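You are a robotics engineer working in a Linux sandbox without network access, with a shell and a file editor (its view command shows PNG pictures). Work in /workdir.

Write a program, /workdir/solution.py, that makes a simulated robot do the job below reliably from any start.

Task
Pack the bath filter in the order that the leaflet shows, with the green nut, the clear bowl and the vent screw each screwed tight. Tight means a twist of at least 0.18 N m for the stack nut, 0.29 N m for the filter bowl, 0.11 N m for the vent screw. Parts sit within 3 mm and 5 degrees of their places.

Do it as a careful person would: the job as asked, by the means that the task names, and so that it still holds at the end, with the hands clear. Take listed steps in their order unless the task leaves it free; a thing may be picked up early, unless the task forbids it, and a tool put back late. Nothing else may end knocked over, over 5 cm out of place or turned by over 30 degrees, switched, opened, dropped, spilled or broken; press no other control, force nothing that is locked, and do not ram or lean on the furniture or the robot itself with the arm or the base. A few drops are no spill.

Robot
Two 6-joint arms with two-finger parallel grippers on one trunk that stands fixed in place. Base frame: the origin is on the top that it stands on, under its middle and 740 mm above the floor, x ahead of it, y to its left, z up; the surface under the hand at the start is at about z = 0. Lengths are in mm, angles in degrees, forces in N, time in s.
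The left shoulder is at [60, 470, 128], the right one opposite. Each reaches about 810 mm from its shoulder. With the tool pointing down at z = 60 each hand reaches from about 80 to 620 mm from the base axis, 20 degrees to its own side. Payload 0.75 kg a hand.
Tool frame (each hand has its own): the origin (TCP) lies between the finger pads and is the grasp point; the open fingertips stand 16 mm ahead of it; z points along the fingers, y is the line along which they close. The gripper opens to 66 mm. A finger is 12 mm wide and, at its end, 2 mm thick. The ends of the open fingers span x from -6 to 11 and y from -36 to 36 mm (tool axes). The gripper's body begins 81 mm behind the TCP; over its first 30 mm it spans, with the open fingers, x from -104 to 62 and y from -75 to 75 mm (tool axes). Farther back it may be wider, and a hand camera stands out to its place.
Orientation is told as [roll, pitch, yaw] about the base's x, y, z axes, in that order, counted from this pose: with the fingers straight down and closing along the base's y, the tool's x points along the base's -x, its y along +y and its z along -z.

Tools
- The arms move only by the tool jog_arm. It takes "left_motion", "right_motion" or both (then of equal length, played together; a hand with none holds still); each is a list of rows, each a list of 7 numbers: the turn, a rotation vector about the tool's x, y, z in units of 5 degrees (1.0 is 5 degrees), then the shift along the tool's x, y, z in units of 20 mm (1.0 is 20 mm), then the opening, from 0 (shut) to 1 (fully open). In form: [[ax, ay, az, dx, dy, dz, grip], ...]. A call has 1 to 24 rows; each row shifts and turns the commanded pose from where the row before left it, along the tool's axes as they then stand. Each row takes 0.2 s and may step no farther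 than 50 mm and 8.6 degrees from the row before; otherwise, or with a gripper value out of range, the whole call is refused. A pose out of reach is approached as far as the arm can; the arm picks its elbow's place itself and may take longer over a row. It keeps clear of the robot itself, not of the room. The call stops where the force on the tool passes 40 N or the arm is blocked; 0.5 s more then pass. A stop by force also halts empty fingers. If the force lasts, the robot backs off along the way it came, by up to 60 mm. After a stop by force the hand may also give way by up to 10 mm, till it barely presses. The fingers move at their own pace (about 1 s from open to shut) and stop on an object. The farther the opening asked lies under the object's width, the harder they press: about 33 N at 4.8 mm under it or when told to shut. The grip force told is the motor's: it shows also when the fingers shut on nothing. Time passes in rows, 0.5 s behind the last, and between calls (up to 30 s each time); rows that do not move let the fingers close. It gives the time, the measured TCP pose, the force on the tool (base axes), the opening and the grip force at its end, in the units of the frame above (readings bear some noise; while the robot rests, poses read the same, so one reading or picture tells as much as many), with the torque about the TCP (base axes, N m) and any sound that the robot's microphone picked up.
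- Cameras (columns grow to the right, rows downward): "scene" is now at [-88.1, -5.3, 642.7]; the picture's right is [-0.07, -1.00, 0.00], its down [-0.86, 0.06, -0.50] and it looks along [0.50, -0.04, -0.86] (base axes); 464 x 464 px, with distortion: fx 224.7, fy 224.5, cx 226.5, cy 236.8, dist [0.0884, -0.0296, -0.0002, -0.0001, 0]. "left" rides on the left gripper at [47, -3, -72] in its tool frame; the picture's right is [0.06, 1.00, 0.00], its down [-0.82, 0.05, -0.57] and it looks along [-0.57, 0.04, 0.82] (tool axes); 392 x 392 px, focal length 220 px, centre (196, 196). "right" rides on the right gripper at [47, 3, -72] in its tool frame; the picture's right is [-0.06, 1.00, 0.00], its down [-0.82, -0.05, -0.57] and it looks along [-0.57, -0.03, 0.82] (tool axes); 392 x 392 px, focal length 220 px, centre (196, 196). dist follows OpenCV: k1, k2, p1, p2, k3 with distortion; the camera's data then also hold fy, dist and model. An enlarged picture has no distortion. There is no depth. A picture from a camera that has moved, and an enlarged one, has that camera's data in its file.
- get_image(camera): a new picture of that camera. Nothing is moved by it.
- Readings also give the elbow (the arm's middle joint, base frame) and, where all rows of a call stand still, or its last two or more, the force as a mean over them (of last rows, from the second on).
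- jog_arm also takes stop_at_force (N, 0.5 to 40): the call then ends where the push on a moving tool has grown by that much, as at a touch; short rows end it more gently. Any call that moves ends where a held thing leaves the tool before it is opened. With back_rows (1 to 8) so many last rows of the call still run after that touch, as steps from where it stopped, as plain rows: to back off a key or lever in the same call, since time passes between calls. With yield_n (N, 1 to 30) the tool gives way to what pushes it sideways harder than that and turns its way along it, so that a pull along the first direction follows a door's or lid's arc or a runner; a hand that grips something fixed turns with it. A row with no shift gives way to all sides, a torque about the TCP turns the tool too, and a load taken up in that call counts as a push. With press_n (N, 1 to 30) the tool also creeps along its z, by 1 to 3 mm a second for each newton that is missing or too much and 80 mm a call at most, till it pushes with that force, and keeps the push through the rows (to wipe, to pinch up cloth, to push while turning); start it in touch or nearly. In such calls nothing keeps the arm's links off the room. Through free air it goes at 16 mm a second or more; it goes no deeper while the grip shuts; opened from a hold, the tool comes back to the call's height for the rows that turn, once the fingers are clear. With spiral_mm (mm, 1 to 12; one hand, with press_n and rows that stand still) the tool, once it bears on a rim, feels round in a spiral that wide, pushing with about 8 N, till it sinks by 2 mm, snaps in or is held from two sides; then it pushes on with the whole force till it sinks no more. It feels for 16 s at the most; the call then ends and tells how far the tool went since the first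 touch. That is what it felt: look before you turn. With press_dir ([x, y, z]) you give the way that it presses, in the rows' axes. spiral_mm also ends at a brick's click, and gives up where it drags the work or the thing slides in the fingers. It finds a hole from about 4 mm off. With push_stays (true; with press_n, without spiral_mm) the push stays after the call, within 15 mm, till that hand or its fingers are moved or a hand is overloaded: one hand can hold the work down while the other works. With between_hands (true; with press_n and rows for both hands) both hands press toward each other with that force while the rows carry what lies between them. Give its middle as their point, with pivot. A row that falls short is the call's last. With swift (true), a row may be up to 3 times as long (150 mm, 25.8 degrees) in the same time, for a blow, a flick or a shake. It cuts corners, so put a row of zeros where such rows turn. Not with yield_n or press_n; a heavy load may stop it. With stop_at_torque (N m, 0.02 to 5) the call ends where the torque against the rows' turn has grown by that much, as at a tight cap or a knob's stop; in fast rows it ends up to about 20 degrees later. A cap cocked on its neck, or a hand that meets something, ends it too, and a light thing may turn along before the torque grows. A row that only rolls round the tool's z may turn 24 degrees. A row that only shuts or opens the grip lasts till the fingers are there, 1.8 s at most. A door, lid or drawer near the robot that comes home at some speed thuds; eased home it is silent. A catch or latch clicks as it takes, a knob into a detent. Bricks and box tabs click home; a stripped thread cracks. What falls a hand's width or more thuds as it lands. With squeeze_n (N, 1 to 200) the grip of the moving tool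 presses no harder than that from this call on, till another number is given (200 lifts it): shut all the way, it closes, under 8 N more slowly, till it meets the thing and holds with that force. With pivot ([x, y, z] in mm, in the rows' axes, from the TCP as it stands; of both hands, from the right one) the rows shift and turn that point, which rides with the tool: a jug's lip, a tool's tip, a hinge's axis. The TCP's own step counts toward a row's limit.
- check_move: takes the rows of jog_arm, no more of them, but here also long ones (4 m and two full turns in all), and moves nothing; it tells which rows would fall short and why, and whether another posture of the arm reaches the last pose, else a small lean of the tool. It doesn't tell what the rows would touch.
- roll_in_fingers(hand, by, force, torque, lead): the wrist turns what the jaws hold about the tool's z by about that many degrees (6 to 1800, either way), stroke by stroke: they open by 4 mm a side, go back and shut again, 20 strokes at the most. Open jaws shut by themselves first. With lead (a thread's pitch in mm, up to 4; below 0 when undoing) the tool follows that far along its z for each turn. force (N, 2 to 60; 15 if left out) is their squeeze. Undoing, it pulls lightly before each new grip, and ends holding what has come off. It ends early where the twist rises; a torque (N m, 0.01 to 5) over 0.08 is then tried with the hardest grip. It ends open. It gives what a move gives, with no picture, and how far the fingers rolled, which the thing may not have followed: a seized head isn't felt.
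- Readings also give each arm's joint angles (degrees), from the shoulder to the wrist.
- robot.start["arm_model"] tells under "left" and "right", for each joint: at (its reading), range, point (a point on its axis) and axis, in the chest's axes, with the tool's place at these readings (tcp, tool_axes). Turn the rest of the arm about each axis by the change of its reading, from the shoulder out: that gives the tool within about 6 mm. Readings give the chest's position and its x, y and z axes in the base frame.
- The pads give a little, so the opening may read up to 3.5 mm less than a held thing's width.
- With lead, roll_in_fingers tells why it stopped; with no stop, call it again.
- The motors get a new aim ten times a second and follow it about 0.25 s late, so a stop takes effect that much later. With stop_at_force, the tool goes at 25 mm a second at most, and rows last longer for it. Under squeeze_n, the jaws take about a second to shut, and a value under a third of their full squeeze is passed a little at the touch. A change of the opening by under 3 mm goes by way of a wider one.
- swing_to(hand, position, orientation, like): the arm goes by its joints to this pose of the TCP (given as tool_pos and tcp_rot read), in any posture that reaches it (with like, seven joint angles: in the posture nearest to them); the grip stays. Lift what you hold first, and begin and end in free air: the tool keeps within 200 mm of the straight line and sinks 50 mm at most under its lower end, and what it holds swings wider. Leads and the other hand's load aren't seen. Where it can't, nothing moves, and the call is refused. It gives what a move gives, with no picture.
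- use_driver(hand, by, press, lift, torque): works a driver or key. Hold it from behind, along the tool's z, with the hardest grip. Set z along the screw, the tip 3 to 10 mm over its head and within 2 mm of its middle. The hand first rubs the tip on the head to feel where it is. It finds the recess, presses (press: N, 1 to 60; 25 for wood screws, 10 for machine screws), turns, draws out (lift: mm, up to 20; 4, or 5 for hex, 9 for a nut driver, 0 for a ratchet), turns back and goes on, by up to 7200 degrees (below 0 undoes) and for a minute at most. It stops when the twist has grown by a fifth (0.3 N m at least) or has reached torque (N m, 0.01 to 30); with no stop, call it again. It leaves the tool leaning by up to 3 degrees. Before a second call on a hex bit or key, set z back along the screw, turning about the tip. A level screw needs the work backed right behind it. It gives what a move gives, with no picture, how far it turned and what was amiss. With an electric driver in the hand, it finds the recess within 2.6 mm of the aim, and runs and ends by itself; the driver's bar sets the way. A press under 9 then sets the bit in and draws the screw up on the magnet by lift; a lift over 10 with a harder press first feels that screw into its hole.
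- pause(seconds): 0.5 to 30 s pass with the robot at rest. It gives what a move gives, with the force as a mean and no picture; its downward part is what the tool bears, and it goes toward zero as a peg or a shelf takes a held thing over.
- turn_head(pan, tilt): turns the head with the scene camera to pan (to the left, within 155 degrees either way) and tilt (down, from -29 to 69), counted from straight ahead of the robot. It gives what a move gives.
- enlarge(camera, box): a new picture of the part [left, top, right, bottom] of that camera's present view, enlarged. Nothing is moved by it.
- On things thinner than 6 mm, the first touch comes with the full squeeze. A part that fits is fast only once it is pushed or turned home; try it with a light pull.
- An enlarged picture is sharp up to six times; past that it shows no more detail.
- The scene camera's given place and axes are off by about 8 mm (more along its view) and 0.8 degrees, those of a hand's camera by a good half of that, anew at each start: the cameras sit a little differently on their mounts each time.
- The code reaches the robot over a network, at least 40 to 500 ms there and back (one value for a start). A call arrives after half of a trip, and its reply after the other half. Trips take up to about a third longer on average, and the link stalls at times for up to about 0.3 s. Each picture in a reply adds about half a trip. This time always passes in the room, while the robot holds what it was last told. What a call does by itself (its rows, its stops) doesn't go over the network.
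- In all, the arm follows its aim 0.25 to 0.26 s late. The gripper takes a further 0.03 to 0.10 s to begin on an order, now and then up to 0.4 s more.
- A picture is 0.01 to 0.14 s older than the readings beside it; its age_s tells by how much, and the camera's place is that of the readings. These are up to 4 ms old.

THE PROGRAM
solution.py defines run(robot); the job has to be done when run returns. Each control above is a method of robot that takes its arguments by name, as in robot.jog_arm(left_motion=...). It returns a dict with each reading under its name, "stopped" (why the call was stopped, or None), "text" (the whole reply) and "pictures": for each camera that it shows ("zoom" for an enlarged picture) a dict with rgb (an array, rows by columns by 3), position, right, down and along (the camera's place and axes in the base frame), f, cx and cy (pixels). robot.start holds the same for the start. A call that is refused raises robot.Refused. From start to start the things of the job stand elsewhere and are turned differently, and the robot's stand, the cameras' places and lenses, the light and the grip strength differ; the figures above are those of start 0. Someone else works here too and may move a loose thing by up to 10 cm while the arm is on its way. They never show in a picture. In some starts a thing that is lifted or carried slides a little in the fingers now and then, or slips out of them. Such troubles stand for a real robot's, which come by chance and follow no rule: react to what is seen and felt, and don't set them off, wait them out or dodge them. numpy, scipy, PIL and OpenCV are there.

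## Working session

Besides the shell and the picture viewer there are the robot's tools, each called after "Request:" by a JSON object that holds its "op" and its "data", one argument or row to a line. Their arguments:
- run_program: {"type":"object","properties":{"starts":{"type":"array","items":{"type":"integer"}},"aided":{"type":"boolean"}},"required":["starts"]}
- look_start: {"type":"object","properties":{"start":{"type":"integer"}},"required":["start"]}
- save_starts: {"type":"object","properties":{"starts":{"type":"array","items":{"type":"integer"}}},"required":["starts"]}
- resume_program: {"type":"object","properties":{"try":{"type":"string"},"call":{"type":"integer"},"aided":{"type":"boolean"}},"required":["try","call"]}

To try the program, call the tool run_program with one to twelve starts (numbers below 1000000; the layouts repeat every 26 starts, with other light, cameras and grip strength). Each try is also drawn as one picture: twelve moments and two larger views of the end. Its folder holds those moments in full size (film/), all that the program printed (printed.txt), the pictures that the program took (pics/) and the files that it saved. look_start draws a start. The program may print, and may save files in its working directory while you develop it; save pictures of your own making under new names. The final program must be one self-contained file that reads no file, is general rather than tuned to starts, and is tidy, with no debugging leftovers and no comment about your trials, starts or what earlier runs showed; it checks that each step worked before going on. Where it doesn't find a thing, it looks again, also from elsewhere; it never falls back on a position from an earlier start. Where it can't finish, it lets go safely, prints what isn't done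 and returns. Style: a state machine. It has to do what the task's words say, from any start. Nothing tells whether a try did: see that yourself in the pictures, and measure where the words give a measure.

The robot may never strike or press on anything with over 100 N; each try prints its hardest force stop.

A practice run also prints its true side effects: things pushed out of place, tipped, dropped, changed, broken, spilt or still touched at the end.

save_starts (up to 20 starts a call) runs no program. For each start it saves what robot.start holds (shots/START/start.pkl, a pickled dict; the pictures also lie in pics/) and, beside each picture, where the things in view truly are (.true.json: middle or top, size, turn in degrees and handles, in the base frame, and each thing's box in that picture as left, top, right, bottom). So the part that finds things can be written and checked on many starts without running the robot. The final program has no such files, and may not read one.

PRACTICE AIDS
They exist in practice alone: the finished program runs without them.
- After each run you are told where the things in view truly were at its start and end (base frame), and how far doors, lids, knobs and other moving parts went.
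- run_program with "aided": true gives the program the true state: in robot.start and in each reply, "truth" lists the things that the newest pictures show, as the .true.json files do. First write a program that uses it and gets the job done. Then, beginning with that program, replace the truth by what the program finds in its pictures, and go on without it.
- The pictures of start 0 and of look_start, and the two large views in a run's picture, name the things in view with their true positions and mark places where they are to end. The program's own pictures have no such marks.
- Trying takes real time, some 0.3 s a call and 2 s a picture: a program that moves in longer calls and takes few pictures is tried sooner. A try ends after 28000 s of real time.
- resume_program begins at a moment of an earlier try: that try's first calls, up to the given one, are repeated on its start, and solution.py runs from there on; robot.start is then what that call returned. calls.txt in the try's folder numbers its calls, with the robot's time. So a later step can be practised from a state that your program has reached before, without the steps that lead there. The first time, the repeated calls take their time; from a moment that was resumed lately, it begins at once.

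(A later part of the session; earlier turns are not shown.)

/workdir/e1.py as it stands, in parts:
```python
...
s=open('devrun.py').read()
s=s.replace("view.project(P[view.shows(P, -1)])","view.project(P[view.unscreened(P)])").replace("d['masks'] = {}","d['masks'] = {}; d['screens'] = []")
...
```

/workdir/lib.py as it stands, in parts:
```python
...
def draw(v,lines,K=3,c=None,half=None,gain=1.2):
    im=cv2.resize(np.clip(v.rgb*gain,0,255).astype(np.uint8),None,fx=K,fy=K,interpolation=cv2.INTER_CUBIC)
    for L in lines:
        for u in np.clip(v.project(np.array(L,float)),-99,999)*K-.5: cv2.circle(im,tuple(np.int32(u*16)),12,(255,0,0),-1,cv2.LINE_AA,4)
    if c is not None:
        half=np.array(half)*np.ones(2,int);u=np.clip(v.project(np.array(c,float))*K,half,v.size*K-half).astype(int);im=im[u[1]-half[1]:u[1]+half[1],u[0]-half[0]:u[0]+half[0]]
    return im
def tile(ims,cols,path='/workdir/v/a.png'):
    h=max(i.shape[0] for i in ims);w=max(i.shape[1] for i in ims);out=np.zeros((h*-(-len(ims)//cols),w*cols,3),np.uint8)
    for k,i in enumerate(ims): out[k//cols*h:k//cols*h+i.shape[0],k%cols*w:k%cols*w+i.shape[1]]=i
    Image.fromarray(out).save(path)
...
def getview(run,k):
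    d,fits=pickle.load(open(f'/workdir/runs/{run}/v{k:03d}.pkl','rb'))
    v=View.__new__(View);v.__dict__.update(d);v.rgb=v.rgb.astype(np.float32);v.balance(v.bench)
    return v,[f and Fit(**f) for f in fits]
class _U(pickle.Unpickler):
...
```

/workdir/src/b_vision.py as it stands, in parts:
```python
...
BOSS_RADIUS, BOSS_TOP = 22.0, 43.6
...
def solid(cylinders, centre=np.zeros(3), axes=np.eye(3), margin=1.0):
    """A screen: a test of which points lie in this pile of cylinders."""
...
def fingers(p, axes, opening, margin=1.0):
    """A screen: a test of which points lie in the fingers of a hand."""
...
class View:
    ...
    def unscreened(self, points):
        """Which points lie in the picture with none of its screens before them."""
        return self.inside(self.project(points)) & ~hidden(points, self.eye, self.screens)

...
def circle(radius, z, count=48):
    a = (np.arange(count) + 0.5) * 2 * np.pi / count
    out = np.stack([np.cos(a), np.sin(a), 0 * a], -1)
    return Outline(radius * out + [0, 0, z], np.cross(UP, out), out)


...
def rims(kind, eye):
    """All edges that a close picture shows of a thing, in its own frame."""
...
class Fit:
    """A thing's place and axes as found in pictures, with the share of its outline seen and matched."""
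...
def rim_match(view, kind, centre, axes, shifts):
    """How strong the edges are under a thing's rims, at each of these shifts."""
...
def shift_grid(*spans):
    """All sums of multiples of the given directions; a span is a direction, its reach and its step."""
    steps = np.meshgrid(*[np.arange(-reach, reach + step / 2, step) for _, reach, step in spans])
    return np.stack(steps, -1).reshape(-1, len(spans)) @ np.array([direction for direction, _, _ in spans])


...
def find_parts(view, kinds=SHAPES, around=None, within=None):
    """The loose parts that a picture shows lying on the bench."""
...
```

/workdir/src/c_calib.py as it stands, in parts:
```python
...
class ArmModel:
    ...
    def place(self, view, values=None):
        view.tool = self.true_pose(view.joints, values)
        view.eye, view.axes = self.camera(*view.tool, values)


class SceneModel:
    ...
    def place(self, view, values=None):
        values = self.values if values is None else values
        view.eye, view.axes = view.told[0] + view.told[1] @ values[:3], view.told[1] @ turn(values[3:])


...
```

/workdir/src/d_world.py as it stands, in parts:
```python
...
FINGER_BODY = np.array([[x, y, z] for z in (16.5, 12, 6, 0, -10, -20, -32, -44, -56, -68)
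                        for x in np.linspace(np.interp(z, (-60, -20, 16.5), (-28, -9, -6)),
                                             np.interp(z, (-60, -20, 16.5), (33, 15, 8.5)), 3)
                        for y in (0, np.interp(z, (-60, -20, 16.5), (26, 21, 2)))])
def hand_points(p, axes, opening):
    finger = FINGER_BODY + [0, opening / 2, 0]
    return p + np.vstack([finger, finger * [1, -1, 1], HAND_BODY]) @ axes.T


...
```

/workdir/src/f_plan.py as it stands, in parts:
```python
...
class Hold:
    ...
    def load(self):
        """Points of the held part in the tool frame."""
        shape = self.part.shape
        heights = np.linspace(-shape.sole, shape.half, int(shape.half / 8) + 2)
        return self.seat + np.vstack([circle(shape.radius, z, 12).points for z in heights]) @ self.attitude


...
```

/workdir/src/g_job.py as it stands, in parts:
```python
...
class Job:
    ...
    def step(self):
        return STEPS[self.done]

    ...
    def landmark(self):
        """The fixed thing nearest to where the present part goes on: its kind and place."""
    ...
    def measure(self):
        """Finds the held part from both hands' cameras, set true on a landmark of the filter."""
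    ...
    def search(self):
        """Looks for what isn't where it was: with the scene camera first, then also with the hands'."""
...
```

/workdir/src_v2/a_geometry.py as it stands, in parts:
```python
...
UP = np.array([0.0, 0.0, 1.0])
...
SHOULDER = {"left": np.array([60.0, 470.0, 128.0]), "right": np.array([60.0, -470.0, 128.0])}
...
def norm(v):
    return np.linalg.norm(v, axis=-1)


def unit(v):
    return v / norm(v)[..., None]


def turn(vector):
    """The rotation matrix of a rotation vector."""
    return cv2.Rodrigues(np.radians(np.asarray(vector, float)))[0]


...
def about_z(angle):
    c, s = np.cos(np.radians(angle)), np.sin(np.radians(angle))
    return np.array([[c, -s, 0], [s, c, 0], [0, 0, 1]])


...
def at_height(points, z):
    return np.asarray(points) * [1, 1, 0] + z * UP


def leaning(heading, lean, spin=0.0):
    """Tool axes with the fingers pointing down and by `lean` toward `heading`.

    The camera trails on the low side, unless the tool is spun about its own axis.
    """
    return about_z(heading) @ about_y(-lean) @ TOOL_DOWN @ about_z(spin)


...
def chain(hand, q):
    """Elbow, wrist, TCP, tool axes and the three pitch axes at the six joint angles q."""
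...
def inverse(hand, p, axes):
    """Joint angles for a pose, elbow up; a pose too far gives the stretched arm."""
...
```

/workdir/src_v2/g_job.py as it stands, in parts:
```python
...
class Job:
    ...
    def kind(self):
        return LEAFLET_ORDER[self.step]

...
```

Request:
{"op": "resume_program", "data": {
  "try": "034_start1",
  "call": 210
}}

```text
start 1: the program ran to its end; ended at 362 s after 452 calls; force stops 0; side effects: none; picture: runs/036_start1/film.png
truly, at the start (base frame, mm): seal ring middle [425.0, 0.0, 14.0], turned -90.0 degrees; grid disc middle [494.0, 132.0, 4.0], turned 112.0 degrees; felt pad middle [132.0, -92.0, 4.0], turned 54.0 degrees; grid disc middle [285.0, 20.0, 4.0], turned 83.0 degrees; carbon pad middle [267.0, -48.0, 4.0], turned 95.0 degrees; grid disc middle [364.0, 89.0, 4.0], turned 127.0 degrees; felt pad middle [44.0, -340.0, 4.0], turned 151.0 degrees; grid disc middle [197.0, 88.0, 4.0], turned -84.0 degrees; carbon pad middle [426.0, -99.0, 4.0], turned 149.0 degrees; grid disc middle [389.0, -270.0, 4.0], turned 36.0 degrees; felt pad middle [211.0, -401.0, 4.0], turned 52.0 degrees; press disc middle [277.0, -294.0, 4.0], turned 27.0 degrees; stack nut middle [229.0, -127.0, 7.0], turned -9.0 degrees; filter bowl middle [310.0, -415.0, 65.0], turned 109.0 degrees; vent screw middle [391.0, -346.0, 11.0], turned 66.0 degrees; trial rack middle [305.0, 430.0, 70.0], turned -90.0 degrees
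truly, at the end (base frame, mm): seal ring middle [315.0, -151.0, 32.0], turned -113.0 degrees; grid disc middle [494.0, 132.0, 4.0], turned 112.0 degrees; felt pad middle [315.0, -150.0, 56.0], turned 29.0 degrees; grid disc middle [314.0, -150.0, 64.0], turned 72.0 degrees; carbon pad middle [315.0, -150.0, 72.0], turned 80.0 degrees; grid disc middle [364.0, 89.0, 4.0], turned 127.0 degrees; felt pad middle [44.0, -340.0, 4.0], turned 151.0 degrees; grid disc middle [315.0, -150.0, 80.0], turned -106.0 degrees; carbon pad middle [426.0, -99.0, 4.0], turned 149.0 degrees; grid disc middle [316.0, -150.0, 48.0], turned 57.0 degrees; felt pad middle [211.0, -401.0, 4.0], turned 52.0 degrees; press disc middle [277.0, -294.0, 4.0], turned 27.0 degrees; stack nut middle [229.0, -127.0, 7.0], turned -9.0 degrees; filter bowl middle [310.0, -415.0, 65.0], turned 109.0 degrees; vent screw middle [391.0, -346.0, 11.0], turned 66.0 degrees; trial rack middle [305.0, 430.0, 70.0], turned -90.0 degrees
ended at step 6
```

```bash
cd /workdir; head -12 runs/036_start1/chk.txt | cut -c1-330; cat > an36.py <<'EOF'
from lib import *
import re,json
D=[]
for l in open('runs/036_start1/chk.txt'):
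    a,t=l.split('|',1); r,b,lean,off,spin=json.loads(a)
    m=re.search(r'row (\d+): ([^;]*); short by ([\d.]+) mm',t)
    D.append((r,b,lean,off,spin,int(m.group(1)) if m else 99,m.group(2) if m else '',float(m.group(3)) if m else 0))
from collections import Counter
print(Counter((d[6]) for d in D)); print(Counter(d[5] for d in D))
pickle.dump(D,open('v/self.pkl','wb'))
EOF
python3 an36.py
```

```text
[194.46, 100.4, 24.0, 262.62, 180.0]|every row is in reach
[199.31, 3.69, 32.0, 63.24, 90.0]|every row is in reach
[199.95, 59.56, 0.0, 152.17, 180.0]|every row is in reach
[180.41, 71.55, 40.0, 140.01, 90.0]|every row is in reach
[119.86, 79.36, 40.0, 111.69, 180.0]|right hand would fall short: row 15, 16, 17, 18, 19, 20, 21 (row 15: the arm would meet the robot's body; short by 11.0 mm and 0.0 degrees; no clear posture reaches the last pose from here)
[167.87, 35.41, 32.0, 121.65, 180.0]|every row is in reach
[148.08, 97.93, 10.0, 224.35, 180.0]|right hand would fall short: row 17, 18, 19, 20, 21 (row 17: the arm would meet the robot's body; short by 11.0 mm and 0.0 degrees; no clear posture reaches the last pose from here; it does with the tool turned by [-15.0, -2.0, -2.0] degrees about the base axes)
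[153.44, 105.0, 10.0, 153.08, 0.0]|every row is in reach
[173.22, 109.46, 24.0, 165.62, -90.0]|every row is in reach
[188.35, 54.72, 18.0, 282.88, 180.0]|every row is in reach
[184.11, 1.76, 0.0, 184.59, 90.0]|every row is in reach
[118.7, 31.72, 32.0, 199.47, 180.0]|right hand would fall short: row 15, 16, 17, 18, 19, 20, 21 (row 15: the arm would meet the robot's body; short by 8.0 mm and 0.0 degrees; no clear posture reaches the last pose from here)
Counter({'': 340, "the arm would meet the robot's body": 110})
Counter({99: 340, 15: 32, 21: 19, 16: 16, 20: 14, 17: 11, 18: 8, 19: 7, 14: 3})
```

```bash
cd /workdir; cat > an36b.py <<'EOF'
from lib import *
D=pickle.load(open('v/self.pkl','rb'))
H=np.arange(200,-1,-12.5)
S=[]
for r,b,lean,off,spin,row,_,short in D:
    c=at_height(SHOULDER['right'],0)+r*about_z(b)[:,0]+17*UP; a=leaning(b+off,lean,spin)
    if row==99: S.append((c,a,0))
    else:
        S.append((c+H[row-6]*UP,a,0)); S.append((c+H[row-5]*UP,a,1))
y=np.array([s[2] for s in S]); Q=np.array([inverse('right',s[0],s[1]) for s in S])
pickle.dump((S,Q),open('v/self2.pkl','wb'))
import matplotlib; matplotlib.use('Agg'); import matplotlib.pyplot as plt
fig,ax=plt.subplots(2,3,figsize=(15,9))
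def seg(P,a,b):
    t=np.clip((P-a)@(b-a)/((b-a)@(b-a)),0,1); return norm(P-a-t[:,None]*(b-a))
base=at_height(SHOULDER['right'],0)
F=[]
for (c,a,_),q in zip(S,Q):
    P=hand_points(c,a,53.); body=P[2*len(FINGER_BODY):]
    el,wr=chain('right',q)[:2]
    F.append((seg(body,base,base+128*UP).min(),seg(P[:2*len(FINGER_BODY)],base,base+60*UP).min(),seg(body,SHOULDER['right'],el).min(),norm((c-base)[:2]),c[2],norm(((c-96*a[:,2])-base)[:2]),(c-96*a[:,2])[2],q[2]))
F=np.array(F)
for a,(i,j) in zip(ax.ravel(),((0,1),(0,2),(3,4),(5,6),(7,0),(1,2))):
    a.scatter(F[:,i],F[:,j],c=np.where(y,'r','g'),s=8); a.set_title('%d %d'%(i,j))
plt.savefig('v/a.png',dpi=75)
EOF
python3 an36b.py
```

```text
Traceback (most recent call last):
  File "/workdir/an36b.py", line 12, in <module>
    import matplotlib; matplotlib.use('Agg'); import matplotlib.pyplot as plt
    ^^^^^^^^^^^^^^^^^
ModuleNotFoundError: No module named 'matplotlib'
```

View /workdir/v/a.png

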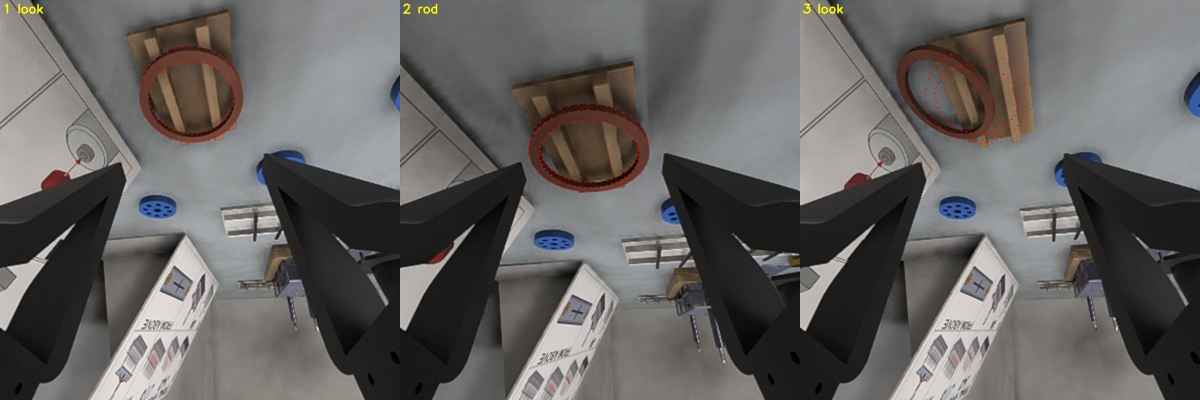

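```bash
cd /workdir; cat >> lib.py <<'EOF'
def scatter(x,y,flag,title='',size=380):
    im=np.full((size,size,3),255,np.uint8);x=np.array(x,float);y=np.array(y,float)
    u=30+(x-x.min())/np.ptp(x)*(size-45);v=size-25-(y-y.min())/np.ptp(y)*(size-50)
    for a,b,f in zip(u,v,flag): cv2.circle(im,(int(a),int(b)),2,(220,0,0) if f else (0,160,0),-1)
    for t in np.linspace(0,1,5):
        cv2.putText(im,'%.3g'%(x.min()+t*np.ptp(x)),(int(15+t*(size-50)),size-5),0,.35,(0,0,0));cv2.putText(im,'%.3g'%(y.min()+t*np.ptp(y)),(0,int(size-25-t*(size-50))),0,.35,(0,0,0))
    cv2.putText(im,title,(60,14),0,.45,(0,0,200));return im
EOF
python3 - <<'EOF'
s=open('/workdir/an36b.py').read()
s=s.replace("import matplotlib; matplotlib.use('Agg'); import matplotlib.pyplot as plt\nfig,ax=plt.subplots(2,3,figsize=(15,9))\n","")
s=s[:s.index("for a,(i,j)")]+"tile([scatter(F[:,i],F[:,j],y,'%d %d'%(i,j)) for i,j in ((0,1),(0,2),(3,4),(5,6),(7,0),(1,2))],3)\n"
open('/workdir/an36b.py','w').write(s)
EOF
python3 an36b.py
```

```text
(no output)
```

View /workdir/v/a.png

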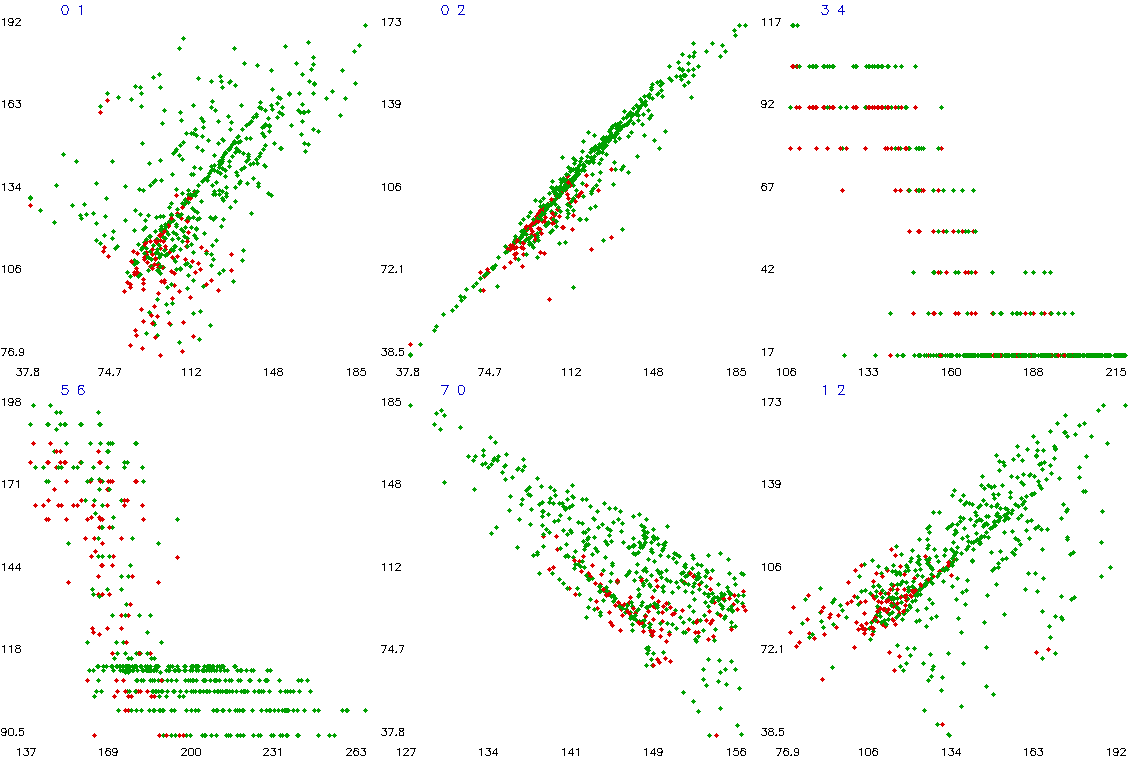

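```bash
cd /workdir; cat > an36c.py <<'EOF'
from lib import *
from scipy.optimize import minimize
S,Q=pickle.load(open('v/self2.pkl','rb'))
y=np.array([s[2] for s in S]); C=np.array([s[0] for s in S])-at_height(SHOULDER['right'],0); A=np.array([s[1] for s in S])
def gap(x):
    out=[]
    for k in range(K):
        px,py,pz,r=x[6+4*k:10+4*k]
        for s in (1,-1):
            P=C+A@np.array([px,s*py,pz])
            dx=np.maximum(np.abs(P[:,0]-x[0])-abs(x[1]),0); dy=np.maximum(np.abs(P[:,1]-x[2])-abs(x[3]),0); dz=np.maximum(P[:,2]-x[4],0)
            out.append(np.sqrt(dx**2+dy**2+dz**2+1e-6)-r)
    return np.min(out,0)
def loss(x,T): return np.logaddexp(0,np.where(y,1,-1)*gap(x)/T).sum()
rng=np.random.default_rng(0)
for K in (1,2,3):
    best=None
    for t in range(12):
        x=np.r_[0,rng.uniform(0,70),0,rng.uniform(0,70),rng.uniform(20,120),0,np.concatenate([[rng.normal()*20,rng.uniform(0,60),rng.uniform(-110,10),rng.uniform(40,90)] for k in range(K)])]
        for T in (8,3,1.5): x=minimize(loss,x,args=(T,),method='BFGS',options={'maxiter':80}).x
        if best is None or loss(x,1.5)<best[0]: best=(loss(x,1.5),x)
    g=gap(best[1]); print(K,best[0],best[1],'wrong',((g<0)!=y).sum(),'blocked max',np.sort(g[y==1])[-5:],'free min',np.sort(g[y==0])[:5])
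EOF
time python3 an36c.py
```

```text
1 389.9413469448136 [ -6.49  12.59 -12.71  14.7   49.08   0.    -0.75  20.35 -46.04 148.46] wrong 91 blocked max [15.   16.68 18.07 35.37 39.27] free min [-18.7  -14.13 -12.74  -9.65  -8.95]
2 274.44672777199213 [ -29.06   45.2    -4.15  -19.04   10.18    0.      2.18   31.     14.93  110.57   -6.68   28.13 -103.26  167.32] wrong 83 blocked max [ 7.77  8.99 11.3  19.17 22.49] free min [-12.79 -12.63 -12.01 -10.54  -9.72]
3 229.59997382261693 [ -11.34   19.04  -23.4    25.86   28.73    0.   -199.49   -0.05  -74.05   49.26   -2.48  133.29  -81.04   77.01    0.37   25.87  -13.1   133.67] wrong 70 blocked max [5.84 6.49 7.17 7.36 8.58] free min [-17.86 -16.16 -10.39 -10.1   -9.56]
real	0m41.436s
user	0m41.324s
sys	0m0.068s
```

```bash
cd /workdir; python3 - <<'EOF'
from lib import *
D=pickle.load(open('v/self.pkl','rb'))
for d in sorted(D):
    if d[0]<152 and d[5]>=19: print('%.0f b=%.0f lean=%d off=%.0f spin=%d row=%d'%d[:6], inverse('right',at_height(SHOULDER['right'],0)+d[0]*about_z(d[1])[:,0]+17*UP,leaning(d[1]+d[3],d[2],d[4])).round())
print([ (round(d[0]),round(d[1]),d[2],round(d[3]),d[4],d[5]) for d in sorted(D) if d[0]>172 and d[5]<99])
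EOF
```

```text
124 b=92 lean=24 off=172 spin=180 row=99 [ 89.  -8. 149.   2.  63.   3.]
134 b=96 lean=18 off=174 spin=180 row=99 [ 94. -12. 151.   1.  59.   3.]
139 b=84 lean=18 off=232 spin=90 row=21 [  99.  -14.  153.  -13.   56. -118.]
141 b=71 lean=24 off=121 spin=90 row=99 [ 50. -10. 151.  17.  59. -63.]
142 b=0 lean=24 off=219 spin=0 row=99 [ 14.  -7. 148. -11.  61. 162.]
143 b=50 lean=10 off=184 spin=180 row=99 [ 51. -16. 153.  -1.  53.  -3.]
146 b=61 lean=24 off=232 spin=90 row=20 [  79.   -8.  149.  -15.   60. -114.]
146 b=4 lean=24 off=172 spin=180 row=99 [  2.  -4. 145.   2.  63.   4.]
147 b=32 lean=40 off=232 spin=-90 row=99 [ 56.   5. 142. -19.  71.  74.]
148 b=58 lean=24 off=233 spin=180 row=99 [ 77.  -8. 149. -16.  60. -25.]
148 b=69 lean=10 off=188 spin=180 row=99 [ 71. -15. 152.  -1.  53.  -5.]
150 b=101 lean=32 off=242 spin=90 row=99 [ 127.   -3.  147.  -21.   64. -113.]
150 b=54 lean=32 off=229 spin=-90 row=99 [ 75.  -1. 144. -16.  66.  72.]
151 b=40 lean=24 off=233 spin=-90 row=21 [ 58.  -7. 148. -16.  60.  65.]
151 b=61 lean=10 off=123 spin=90 row=99 [ 51. -17. 154.  10.  51. -49.]
[(174, 97, 32.0, 80, 0.0, 21), (175, 33, 40.0, 90, 180.0, 21), (178, 24, 18.0, 286, 180.0, 21), (180, 31, 24.0, 70, 0.0, 21), (180, 24, 32.0, 76, 180.0, 21), (180, 103, 24.0, 81, 180.0, 21), (181, 106, 24.0, 84, 180.0, 21), (183, 48, 40.0, 68, 0.0, 20), (184, 63, 24.0, 293, 180.0, 21), (185, 29, 40.0, 282, 0.0, 20), (188, 73, 40.0, 274, 90.0, 21), (188, 56, 32.0, 80, 0.0, 21), (189, 38, 40.0, 293, 180.0, 20), (191, 39, 40.0, 286, 180.0, 20), (191, 110, 24.0, 66, 180.0, 21), (193, 82, 40.0, 82, -90.0, 21), (195, 105, 18.0, 69, 0.0, 21), (198, 47, 10.0, 351, -90.0, 21)]
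```

```bash
cd /workdir; python3 - <<'EOF'
from lib import *
ims=[np.array(Image.open(f).convert('RGB').resize((600,600))) for f in sorted(glob.glob('runs/034_start1/film/*'))[-2:-1]]
ims+= [cv2.resize(cv2.imread('runs/034_start1/v%03d.jpg'%k)[...,::-1],(600,600)) for k in (38,)]
tile(ims,2)
EOF
```

```text
(no output)
```

View /workdir/v/a.png

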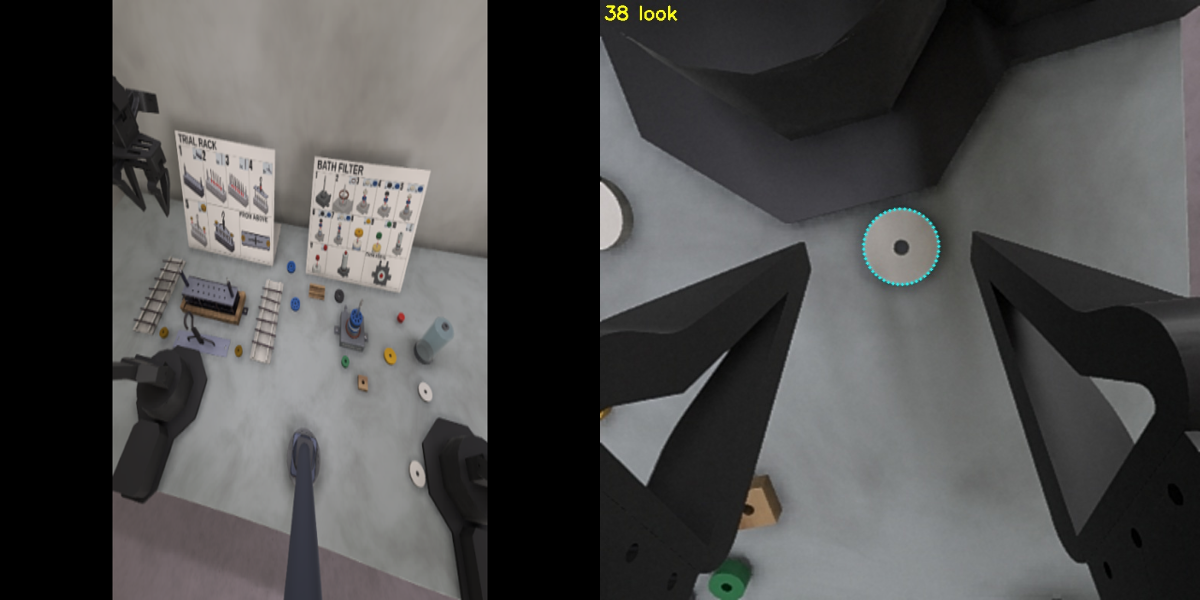

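```bash
cd /workdir; grep -n "held\|placed\|error" runs/034_start6/log.txt | tail -14 | cut -c1-150; grep -n "held\|placed\|error\|rod \[" runs/034_start5/log.txt | tail -22 | cut -c1-150; cat vv.py; python3 vv.py 2 560 034_start6:83,84
```

```text
372: 390    0.0   error right [ 0.11 -0.1   0.01]
373: 390    0.0   error left [-0.38 -0.26  2.01]
376: 390    0.0 held 26.80 ([0.81 0.19 0.86], 0.69, 0.66, 0.77)
386: 405    0.0   error right [ 0.04 -0.04  0.36]
387: 405    0.0   error left [-0.38 -0.25  2.04]
390: 405    0.0 held 25.20 ([ 0.91 -0.19  0.85], 4.97, 0.63, 0.77)
405: 426    0.0   error right [ 0.07 -0.06  0.59]
406: 426    0.0   error left [-0.66 -0.43  1.73]
409: 426    0.0 held 25.00 ([1.08 0.2  0.15], 0.95, 0.58, 0.86)
455: 521    0.0 placed ([-0.71 -0.42  1.95], 0.00, 1.00, 0.72)
472: 539    0.0   error right None
473: 539    0.0   error left [-0.11 -0.07 -0.4 ]
476: 539    0.0 held 53.50 ([-0.63 -0.06  1.79], 0.31, 0.60, 0.56)
515: 597    0.0 placed ([-0.13 -0.17  0.29], 0.00, 0.47, 0.33)
398: 432    0.0 rod [v69]
399: 432    0.0 rod [v70]
400: 432    0.0 held 26.90 ([ 0.23  0.44 -0.16], 1.20, 0.62, 0.54)
467: 547    0.0 rod [v71]
468: 547    0.0 rod [v72]
469: 547    0.0 placed ([-0.32  0.92 -0.08], 0.00, 0.93, 0.72)
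486: 566    0.0   error right None
487: 566    0.0   error left [-0.7  -0.42 -0.13]
488: 566    0.0 rod [v76]
489: 566    0.0 rod [v77]
490: 566    0.0 held 53.40 ([-0.81 -0.31  2.82], 0.89, 0.60, 0.42)
521: 621    0.0 rod [v78]
522: 621    0.0 rod [v79]
523: 621    0.0 placed ([ 0.31 -0.11  0.16], 0.00, 0.47, 0.44)
536: 637    0.0   error right [ 0.21 -0.19 -2.3 ]
537: 637    0.0   error left None
538: 637    0.0 rod [v82]
539: 637    0.0 rod [v83]
540: 637    0.0 held 22.10 ([-4.29 -0.82  6.63], 23.67, 0.44, 0.44)
583: 720    0.0 rod [v84]
584: 720    0.0 rod [v85]
585: 720    0.0 placed ([ 0.35  0.44 -0.26], 0.00, 1.00, 0.47)
import sys,cv2,numpy as np
# usage: vv.py cols size run:k,k,k ...
cols,size=int(sys.argv[1]),int(sys.argv[2]);ims=[]
for a in sys.argv[3:]:
    r,ks=a.split(':');r=r if '_' in r else r
    for k in ks.split(','):
        im=cv2.imread(f'/workdir/runs/{r}/v{int(k):03d}.jpg');ims.append(cv2.resize(im,(size,size),interpolation=cv2.INTER_AREA))
out=np.zeros((size*-(-len(ims)//cols),size*cols,3),np.uint8)
for k,i in enumerate(ims): out[k//cols*size:k//cols*size+size,k%cols*size:k%cols*size+size]=i
cv2.imwrite('/workdir/v/a.png',out)
```

View /workdir/v/a.png

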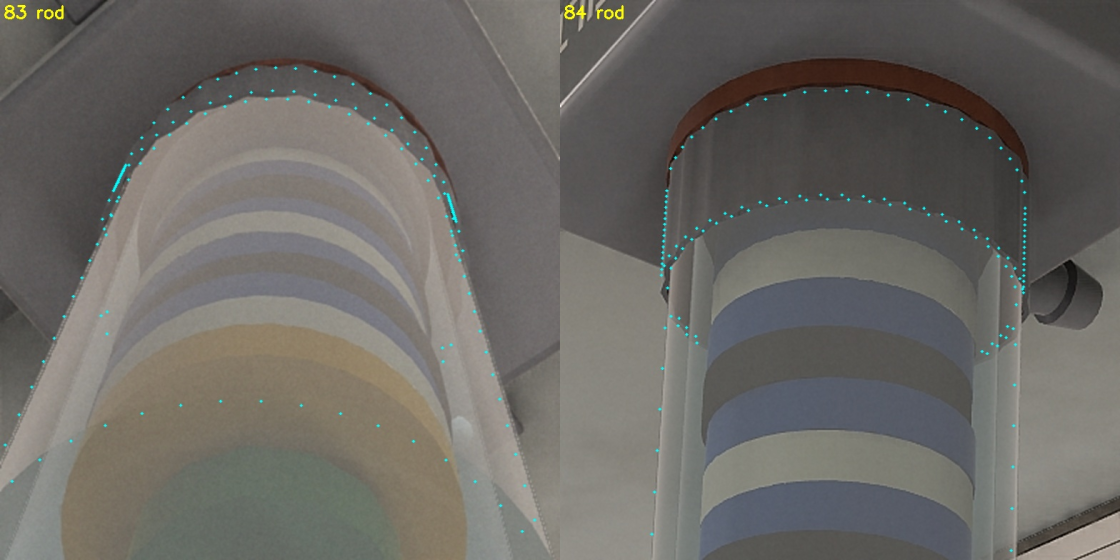

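```bash
cd /workdir; sed -n '/== align 14/,/== screw 14/p' runs/034_start5/log.txt | cut -c1-170; grep -h "started" runs/03[0-4]*/log.txt | cut -c1-120; grep -n "look.*carbon\|search (" runs/034_start5/log.txt runs/034_start6/log.txt | cut -c1-260 | head -12; python3 vv.py 4 400 034_start5:82,83,84,85
```

```text
 632 1057.8 == align 14
 637    0.0   error right [ 0.21 -0.19 -2.3 ]
 637    0.0   error left None
 637    0.0 rod [v82]
 637    0.0 rod [v83]
 637    0.0 held 22.10 ([-4.29 -0.82  6.63], 23.67, 0.44, 0.44)
 637    0.0 == insert 14
 638 1064.0   sink [-0.07  2.26 -0.01]
 638 1064.0   centre [-0.07  2.26 -0.01]
 639 1064.8   centre [ 1.04  2.04 -0.16]
 640 1065.7   centre [-0.21 -0.74 -1.41]
 641 1066.5   centre [ 0.66 -0.85 -3.69]
 642 1067.4   centre [-0.36 -0.21 -2.13]
 643 1069.0 entered [ 0.21 -0.72  0.  ]
 643 1069.0 == start_thread 14
 646 STOP jog_arm stopped in row 3 (right hand): the force on the tool passed its limit at 40 N (the readings are from after the stop); the commanded pose is now the meas
 646 1076.9 started 149.55 0.57 [ 0.61 -0.55  0.64] True 0.04
 646 1076.9 == screw 14
 438  632.2 started 149.64 7.41 [-0.09 -0.46  7.41] True 0.06
 646 1076.9 started 149.55 0.57 [ 0.61 -0.55  0.64] True 0.04
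 398  591.8 started 149.85 0.46 [-0.72 -0.98 -6.7 ] False 0.00
 433  642.2 started 150.00 11.48 [-0.61 -0.34 11.48] True 0.03
runs/034_start5/log.txt:67: 116    0.0 look ([ 0.98 -0.34 -1.95], 1.00, 1.00) ((carbon pad, [276.75 118.83   4.  ])) [v12]
runs/034_start5/log.txt:252: 294    0.0 search ((grid, [278. 124.]), (felt, [ 336. -252.]), (carb, [ 402. -133.]), (pres, [ 255. -210.]), (stac, [ 181. -128.]), (vent, [ 322. -175.]), (filt, [ 481. -219.])) [v44]
runs/034_start5/log.txt:473: 551    0.0 look ([-0.76  1.63 -2.72], 0.35, 1.00) ((carbon pad, [ 539.84 -180.14    4.  ])) [v73]
runs/034_start6/log.txt:459: 525    0.0 look ([ 2.89  2.68 -4.97], 0.34, 1.00) ((carbon pad, [ 416.18 -206.56    4.  ])) [v78]
runs/034_start6/log.txt:519: 610    0.0 search ((vent, [275.  87.]), (carb, [ 416. -207.])) [v85]
runs/034_start6/log.txt:522: 654 1146.8 search ((vent, [275.  87.]), (carb, [ 416. -207.]), (carb, [ 329. -212.])) [v86]
runs/034_start6/log.txt:525: 698 1232.0 search ((vent, [275.  87.]), (carb, [ 416. -207.]), (carb, [ 329. -212.])) [v87]
runs/034_start6/log.txt:528: 742 1317.9 search ((vent, [275.  87.]), (carb, [ 416. -207.]), (carb, [ 329. -212.])) [v88]
runs/034_start6/log.txt:531: 786 1403.2 search ((vent, [275.  87.]), (carb, [ 416. -207.]), (carb, [ 329. -212.])) [v89]
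```

View /workdir/v/a.png

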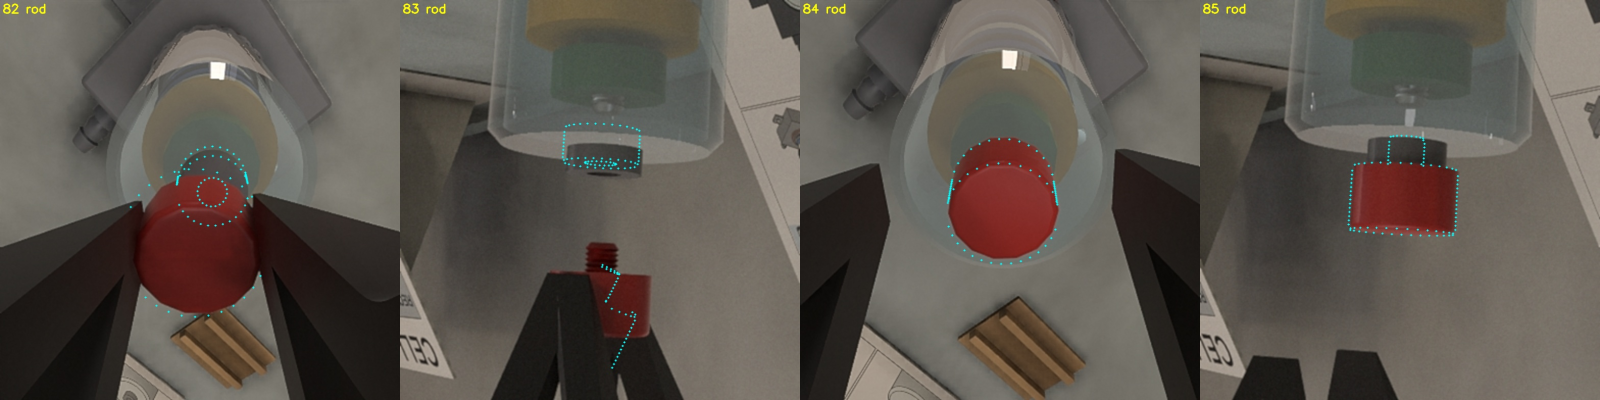

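```bash
cd /workdir; cat >> lib.py <<'EOF'
def measures(run):
    """(job, own, side, centre, axes) for each logged measure."""
    import re
    L=open(f'/workdir/runs/{run}/log.txt').read().split('\n');out=[]
    for i,l in enumerate(L):
        if '== align' in l and i+5<len(L):
            ks=[int(re.search(r'\[v(\d+)\]',x).group(1)) for x in L[i+1:i+7] if ' rod [v' in x]
            if len(ks)<2: continue
            job=_U(open(f'/workdir/runs/{run}/s{int(l.split()[0]):04d}_align.pkl','rb')).load()[0]
            vs=[getview(run,k)[0] for k in ks[:2]]
            for v in vs:
                ax=v.axes;job.cameras.models[v.camera].place(v);v.axes=ax
            p,axes=vs[0].tool
            stack=[c for c in job.world.fitted if c[0]==21]
            for v in vs: v.screens=[fingers(p,axes,vs[0].opening),solid([(BOSS_RADIUS-2,0,BOSS_TOP-2),*stack[-1:]],job.world.head.centre)]
            out.append((job,vs[0],vs[1],p+axes@job.hold.seat,axes@job.hold.attitude.T,ks))
    return out
def rimpts(v,f):
    o=rims(f.kind,(v.eye-f.centre)@f.axes);P=f.centre+o.points@f.axes.T;return P[v.unscreened(P)]
EOF
cat > tm.py <<'EOF'
from lib import *
import types
def one(m):
    job,own,side,centre,axes,ks=m
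    job.close_views=lambda *a:[own,side]; job.hold.part_pose=lambda:(centre,axes); job.camera_errors={}
    logs=[]; job.log=lambda *a,**k: logs.append(a)
    fit=job.measure()
    errs=[a[2] for a in logs if a[0]=='  error']
    return fit,errs
if __name__=='__main__':
    ims=[]
    for run in sys.argv[2:]:
        for m in measures(run):
            job,own,side,centre,axes,ks=m
            if sys.argv[1]!='all' and job.step.kind[:4] not in sys.argv[1]: continue
            fit,errs=one(m)
            print(run,ks[0],job.step.kind[:5],fit and ((fit.centre-centre)@about_z(job.heading),round(fit.tilt,1),round(fit.visible,2),round(fit.support,2)),*errs)
            lm=Fit(*job.landmark(),job.world.head.axes,1,1)
            for v in (own,side): ims.append(cv2.resize(draw(v,[rimpts(v,f) for f in (fit,lm) if f],2),(330,330),interpolation=cv2.INTER_AREA))
    tile(ims[:24],4)
EOF
python3 tm.py stac,filt,vent 034_start5 034_start6
```

```text
034_start5 69 stack (array([0.19, 0.35, 2.43]), np.float64(1.1), 0.62, np.float64(0.55)) [-0.44  0.38 -0.73] [-0.73 -0.42 -0.8 ]
034_start5 76 filte (array([ 0.1 , -0.69,  2.95]), np.float64(0.3), 0.6, np.float64(0.45)) None [-0.7  -0.42 -0.13]
034_start5 82 vent  (array([-2.62,  0.09,  3.76]), np.float64(18.8), 0.57, np.float64(0.44)) None None
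034_start6 68 stack (array([0.53, 0.47, 0.52]), np.float64(0.7), 0.66, np.float64(0.77)) [ 0.09 -0.09  0.03] [-0.38 -0.26  2.01]
034_start6 70 stack (array([0.99, 0.27, 0.55]), np.float64(5.0), 0.63, np.float64(0.76)) [ 0.04 -0.04  0.36] [-0.38 -0.25  2.04]
034_start6 74 stack (array([0.91, 0.57, 0.23]), np.float64(0.9), 0.58, np.float64(0.86)) [ 0.1  -0.1   0.55] [-0.66 -0.43  1.73]
034_start6 81 filte (array([0.15, 0.65, 0.83]), np.float64(0.3), 0.61, np.float64(0.59)) None [-0.11 -0.07 -0.4 ]
```

```bash
cd /workdir; cat > t5.py <<'EOF'
from lib import *
m=measures('034_start5')[-1]
job,own,side,centre,axes,ks=m
kind=job.step.kind
pinch, ray = own.tool[1][:, 1], unit(centre - own.eye)
shifts = shift_grid((pinch, 1.5, 0.75), (np.cross(ray, pinch), 9.6, 0.8), (ray, 4, 4))
ims=[]
for swing in np.arange(-21,22,3.):
    frame = turn(swing * pinch) @ axes
    match = rim_match(own, kind, centre, frame, shifts)
    f=Fit(kind,centre+shifts[match.argmax()],frame,1,1)
    print(swing,match.max().round(3),shifts[match.argmax()]@about_z(job.heading),len(rimpts(own,Fit(kind,centre,frame,1,1))))
    if swing in (-21,0,21): ims.append(draw(own,[rimpts(own,f)],1.3))
ims.append(draw(side,[rimpts(side,Fit(kind,centre,axes,1,1))],1.3))
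tile(ims,2)
EOF
python3 t5.py; sed -n '/== carry 12/,/== screw 12/p' runs/034_start6/log.txt | cut -c1-120 | grep -v "rod \[\|error"
```

```text
-21.0 0.707 [-0.71  0.   -0.36] 22
-18.0 0.707 [-0.71  0.   -0.36] 30
-15.0 0.704 [-0.71  0.   -0.36] 31
-12.0 0.7 [-2.53  0.18  3.19] 32
-9.0 0.672 [-0.72 -0.75 -0.36] 32
-6.0 0.688 [ 1.82 -0.92 -3.56] 32
-3.0 0.688 [ 0. -0.  0.] 32
0.0 0.707 [ 1.81 -1.67 -3.56] 32
3.0 0.707 [ 1.82 -0.17 -3.56] 32
6.0 0.704 [ 1.82 -0.17 -3.56] 32
9.0 0.691 [ 1.82 -0.92 -3.56] 32
12.0 0.683 [ 0. -0.  0.] 32
15.0 0.651 [ 0. -0.  0.] 32
18.0 0.624 [ 0. -0.  0.] 32
21.0 0.613 [ 0. -0.  0.] 32
 384  569.5 == carry 12
 385  573.7 == align 12
 390    0.0 held 26.80 ([0.81 0.19 0.86], 0.69, 0.66, 0.77)
 390    0.0 == insert 12
 392  580.9   sink [0.82 0.26 0.59]
 392  580.9   centre [0.82 0.26 0.59]
 393  581.7   centre [0.6  0.24 2.19]
 394  582.5   centre [ 0.33  0.14 -3.36]
 395  584.2 entered [ 1.56  0.5  -0.28]
 395  584.2 == start_thread 12
 398  591.8 started 149.85 0.46 [-0.72 -0.98 -6.7 ] False 0.00
 400  597.1 == align 12
 405    0.0 held 25.20 ([ 0.91 -0.19  0.85], 4.97, 0.63, 0.77)
 406  599.9 == set_aside 12
 406  599.9 aside [ 290. -110.    9.] 87.43
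 410  611.0   sink [0.04 0.33 0.44]
 413  614.1 == choose 12
 413  614.1 choose stack nut right [ 290.32 -110.05    9.  ] 7.50 87.39 5.00 False
 413  614.1 == approach 12
 415    0.0 look ([ 0.7  -0.48 -1.27], 1.00, 0.94) () [v72]
 415    0.0 == grasp 12
 417    0.0 rod ([-0.35  0.17 -0.76], 1.00, 0.83) [v73]
 418  618.8   sink [ 0.11 -0.18  0.33]
 418  618.8   centre [ 0.11 -0.18  0.33]
 419  619.8 shut 25.00 [ 0.26 -0.42  1.04]
 420  621.2 == carry 12
 421  625.5 == align 12
 426    0.0 held 25.00 ([1.08 0.2  0.15], 0.95, 0.58, 0.86)
 426    0.0 == insert 12
 427  631.8   sink [ 2.32  1.28 -1.33]
 428  632.6   sink [3.54 1.48 3.89]
 428  632.6   centre [3.54 1.48 3.89]
 429  633.4   centre [1.2  0.04 1.91]
 430  634.2   centre [ 0.02 -0.21  4.84]
 431  635.9 entered [-0.33 -0.82  9.91]
 431  635.9 == start_thread 12
 433  642.2 started 150.00 11.48 [-0.61 -0.34 11.48] True 0.03
 433  642.2 == screw 12
```

View /workdir/v/a.png

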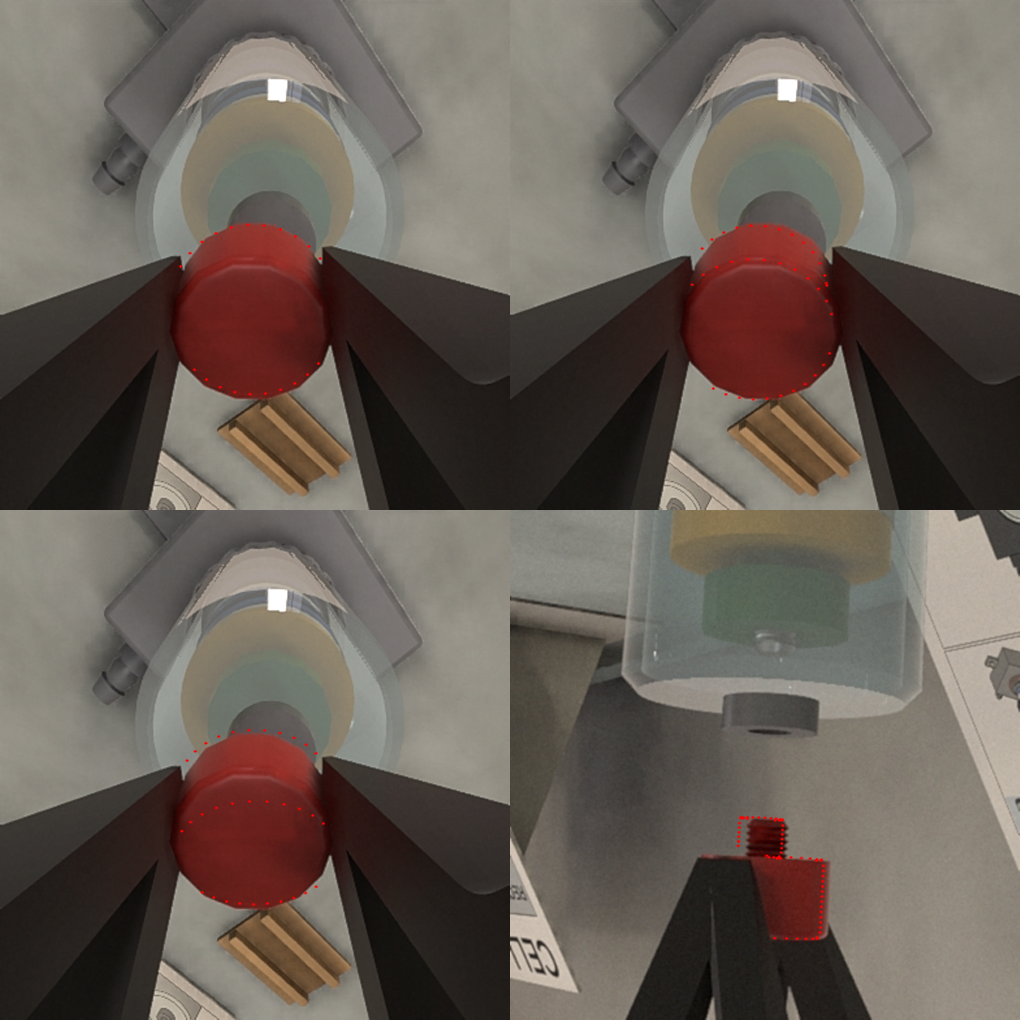

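```bash
cd /workdir; cat > t6.py <<'EOF'
from lib import *
ims=[]
for run,k in (('034_start5',12),('034_start5',73),('034_start6',78),('034_start5',14),('034_start6',14),('034_start6',18)):
    v,_=getview(run,k)
    fs=find_parts(v,['carbon pad'])
    print(run,k,[(f.centre.round(),round(f.visible,2),round(f.support,2)) for f in fs])
    ims.append(draw(v,[f.centre+circle(21,4).points for f in fs],1))
tile(ims,3)
EOF
python3 t6.py; grep "choose carbon" runs/034_start[56]/log.txt | cut -c1-100
```

```text
034_start5 12 [(array([283., 129.,  -1.]), 1.0, np.float64(0.85))]
034_start5 73 [(array([ 540., -180.,    3.]), 1.0, np.float64(0.85))]
034_start6 78 [(array([ 420., -205.,   -2.]), 1.0, np.float64(0.85))]
034_start5 14 [(array([283., 130.,  -1.]), 1.0, np.float64(0.81))]
034_start6 14 []
034_start6 18 []
runs/034_start5/log.txt: 168  265.8 choose carbon pad right [ 105.6  -141.75    4.  ] 8.00 82.09 24.
runs/034_start5/log.txt: 282  418.6 choose carbon pad right [276.75 118.83   4.  ] 5.89 69.79 24.00 
runs/034_start5/log.txt: 294    0.0 choose carbon pad right [ 401.87 -132.8     4.  ] 4.93 84.61 0.0
runs/034_start5/log.txt: 308  459.6 choose carbon pad right [156.17 -50.41   4.  ] 8.00 77.09 24.00 
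runs/034_start6/log.txt: 165  253.4 choose carbon pad right [440.78 -98.07   4.  ] 8.00 44.33 24.00 
runs/034_start6/log.txt: 265  391.0 choose carbon pad right [ 69.09 -83.75   4.  ] 7.83 78.65 24.00 
```

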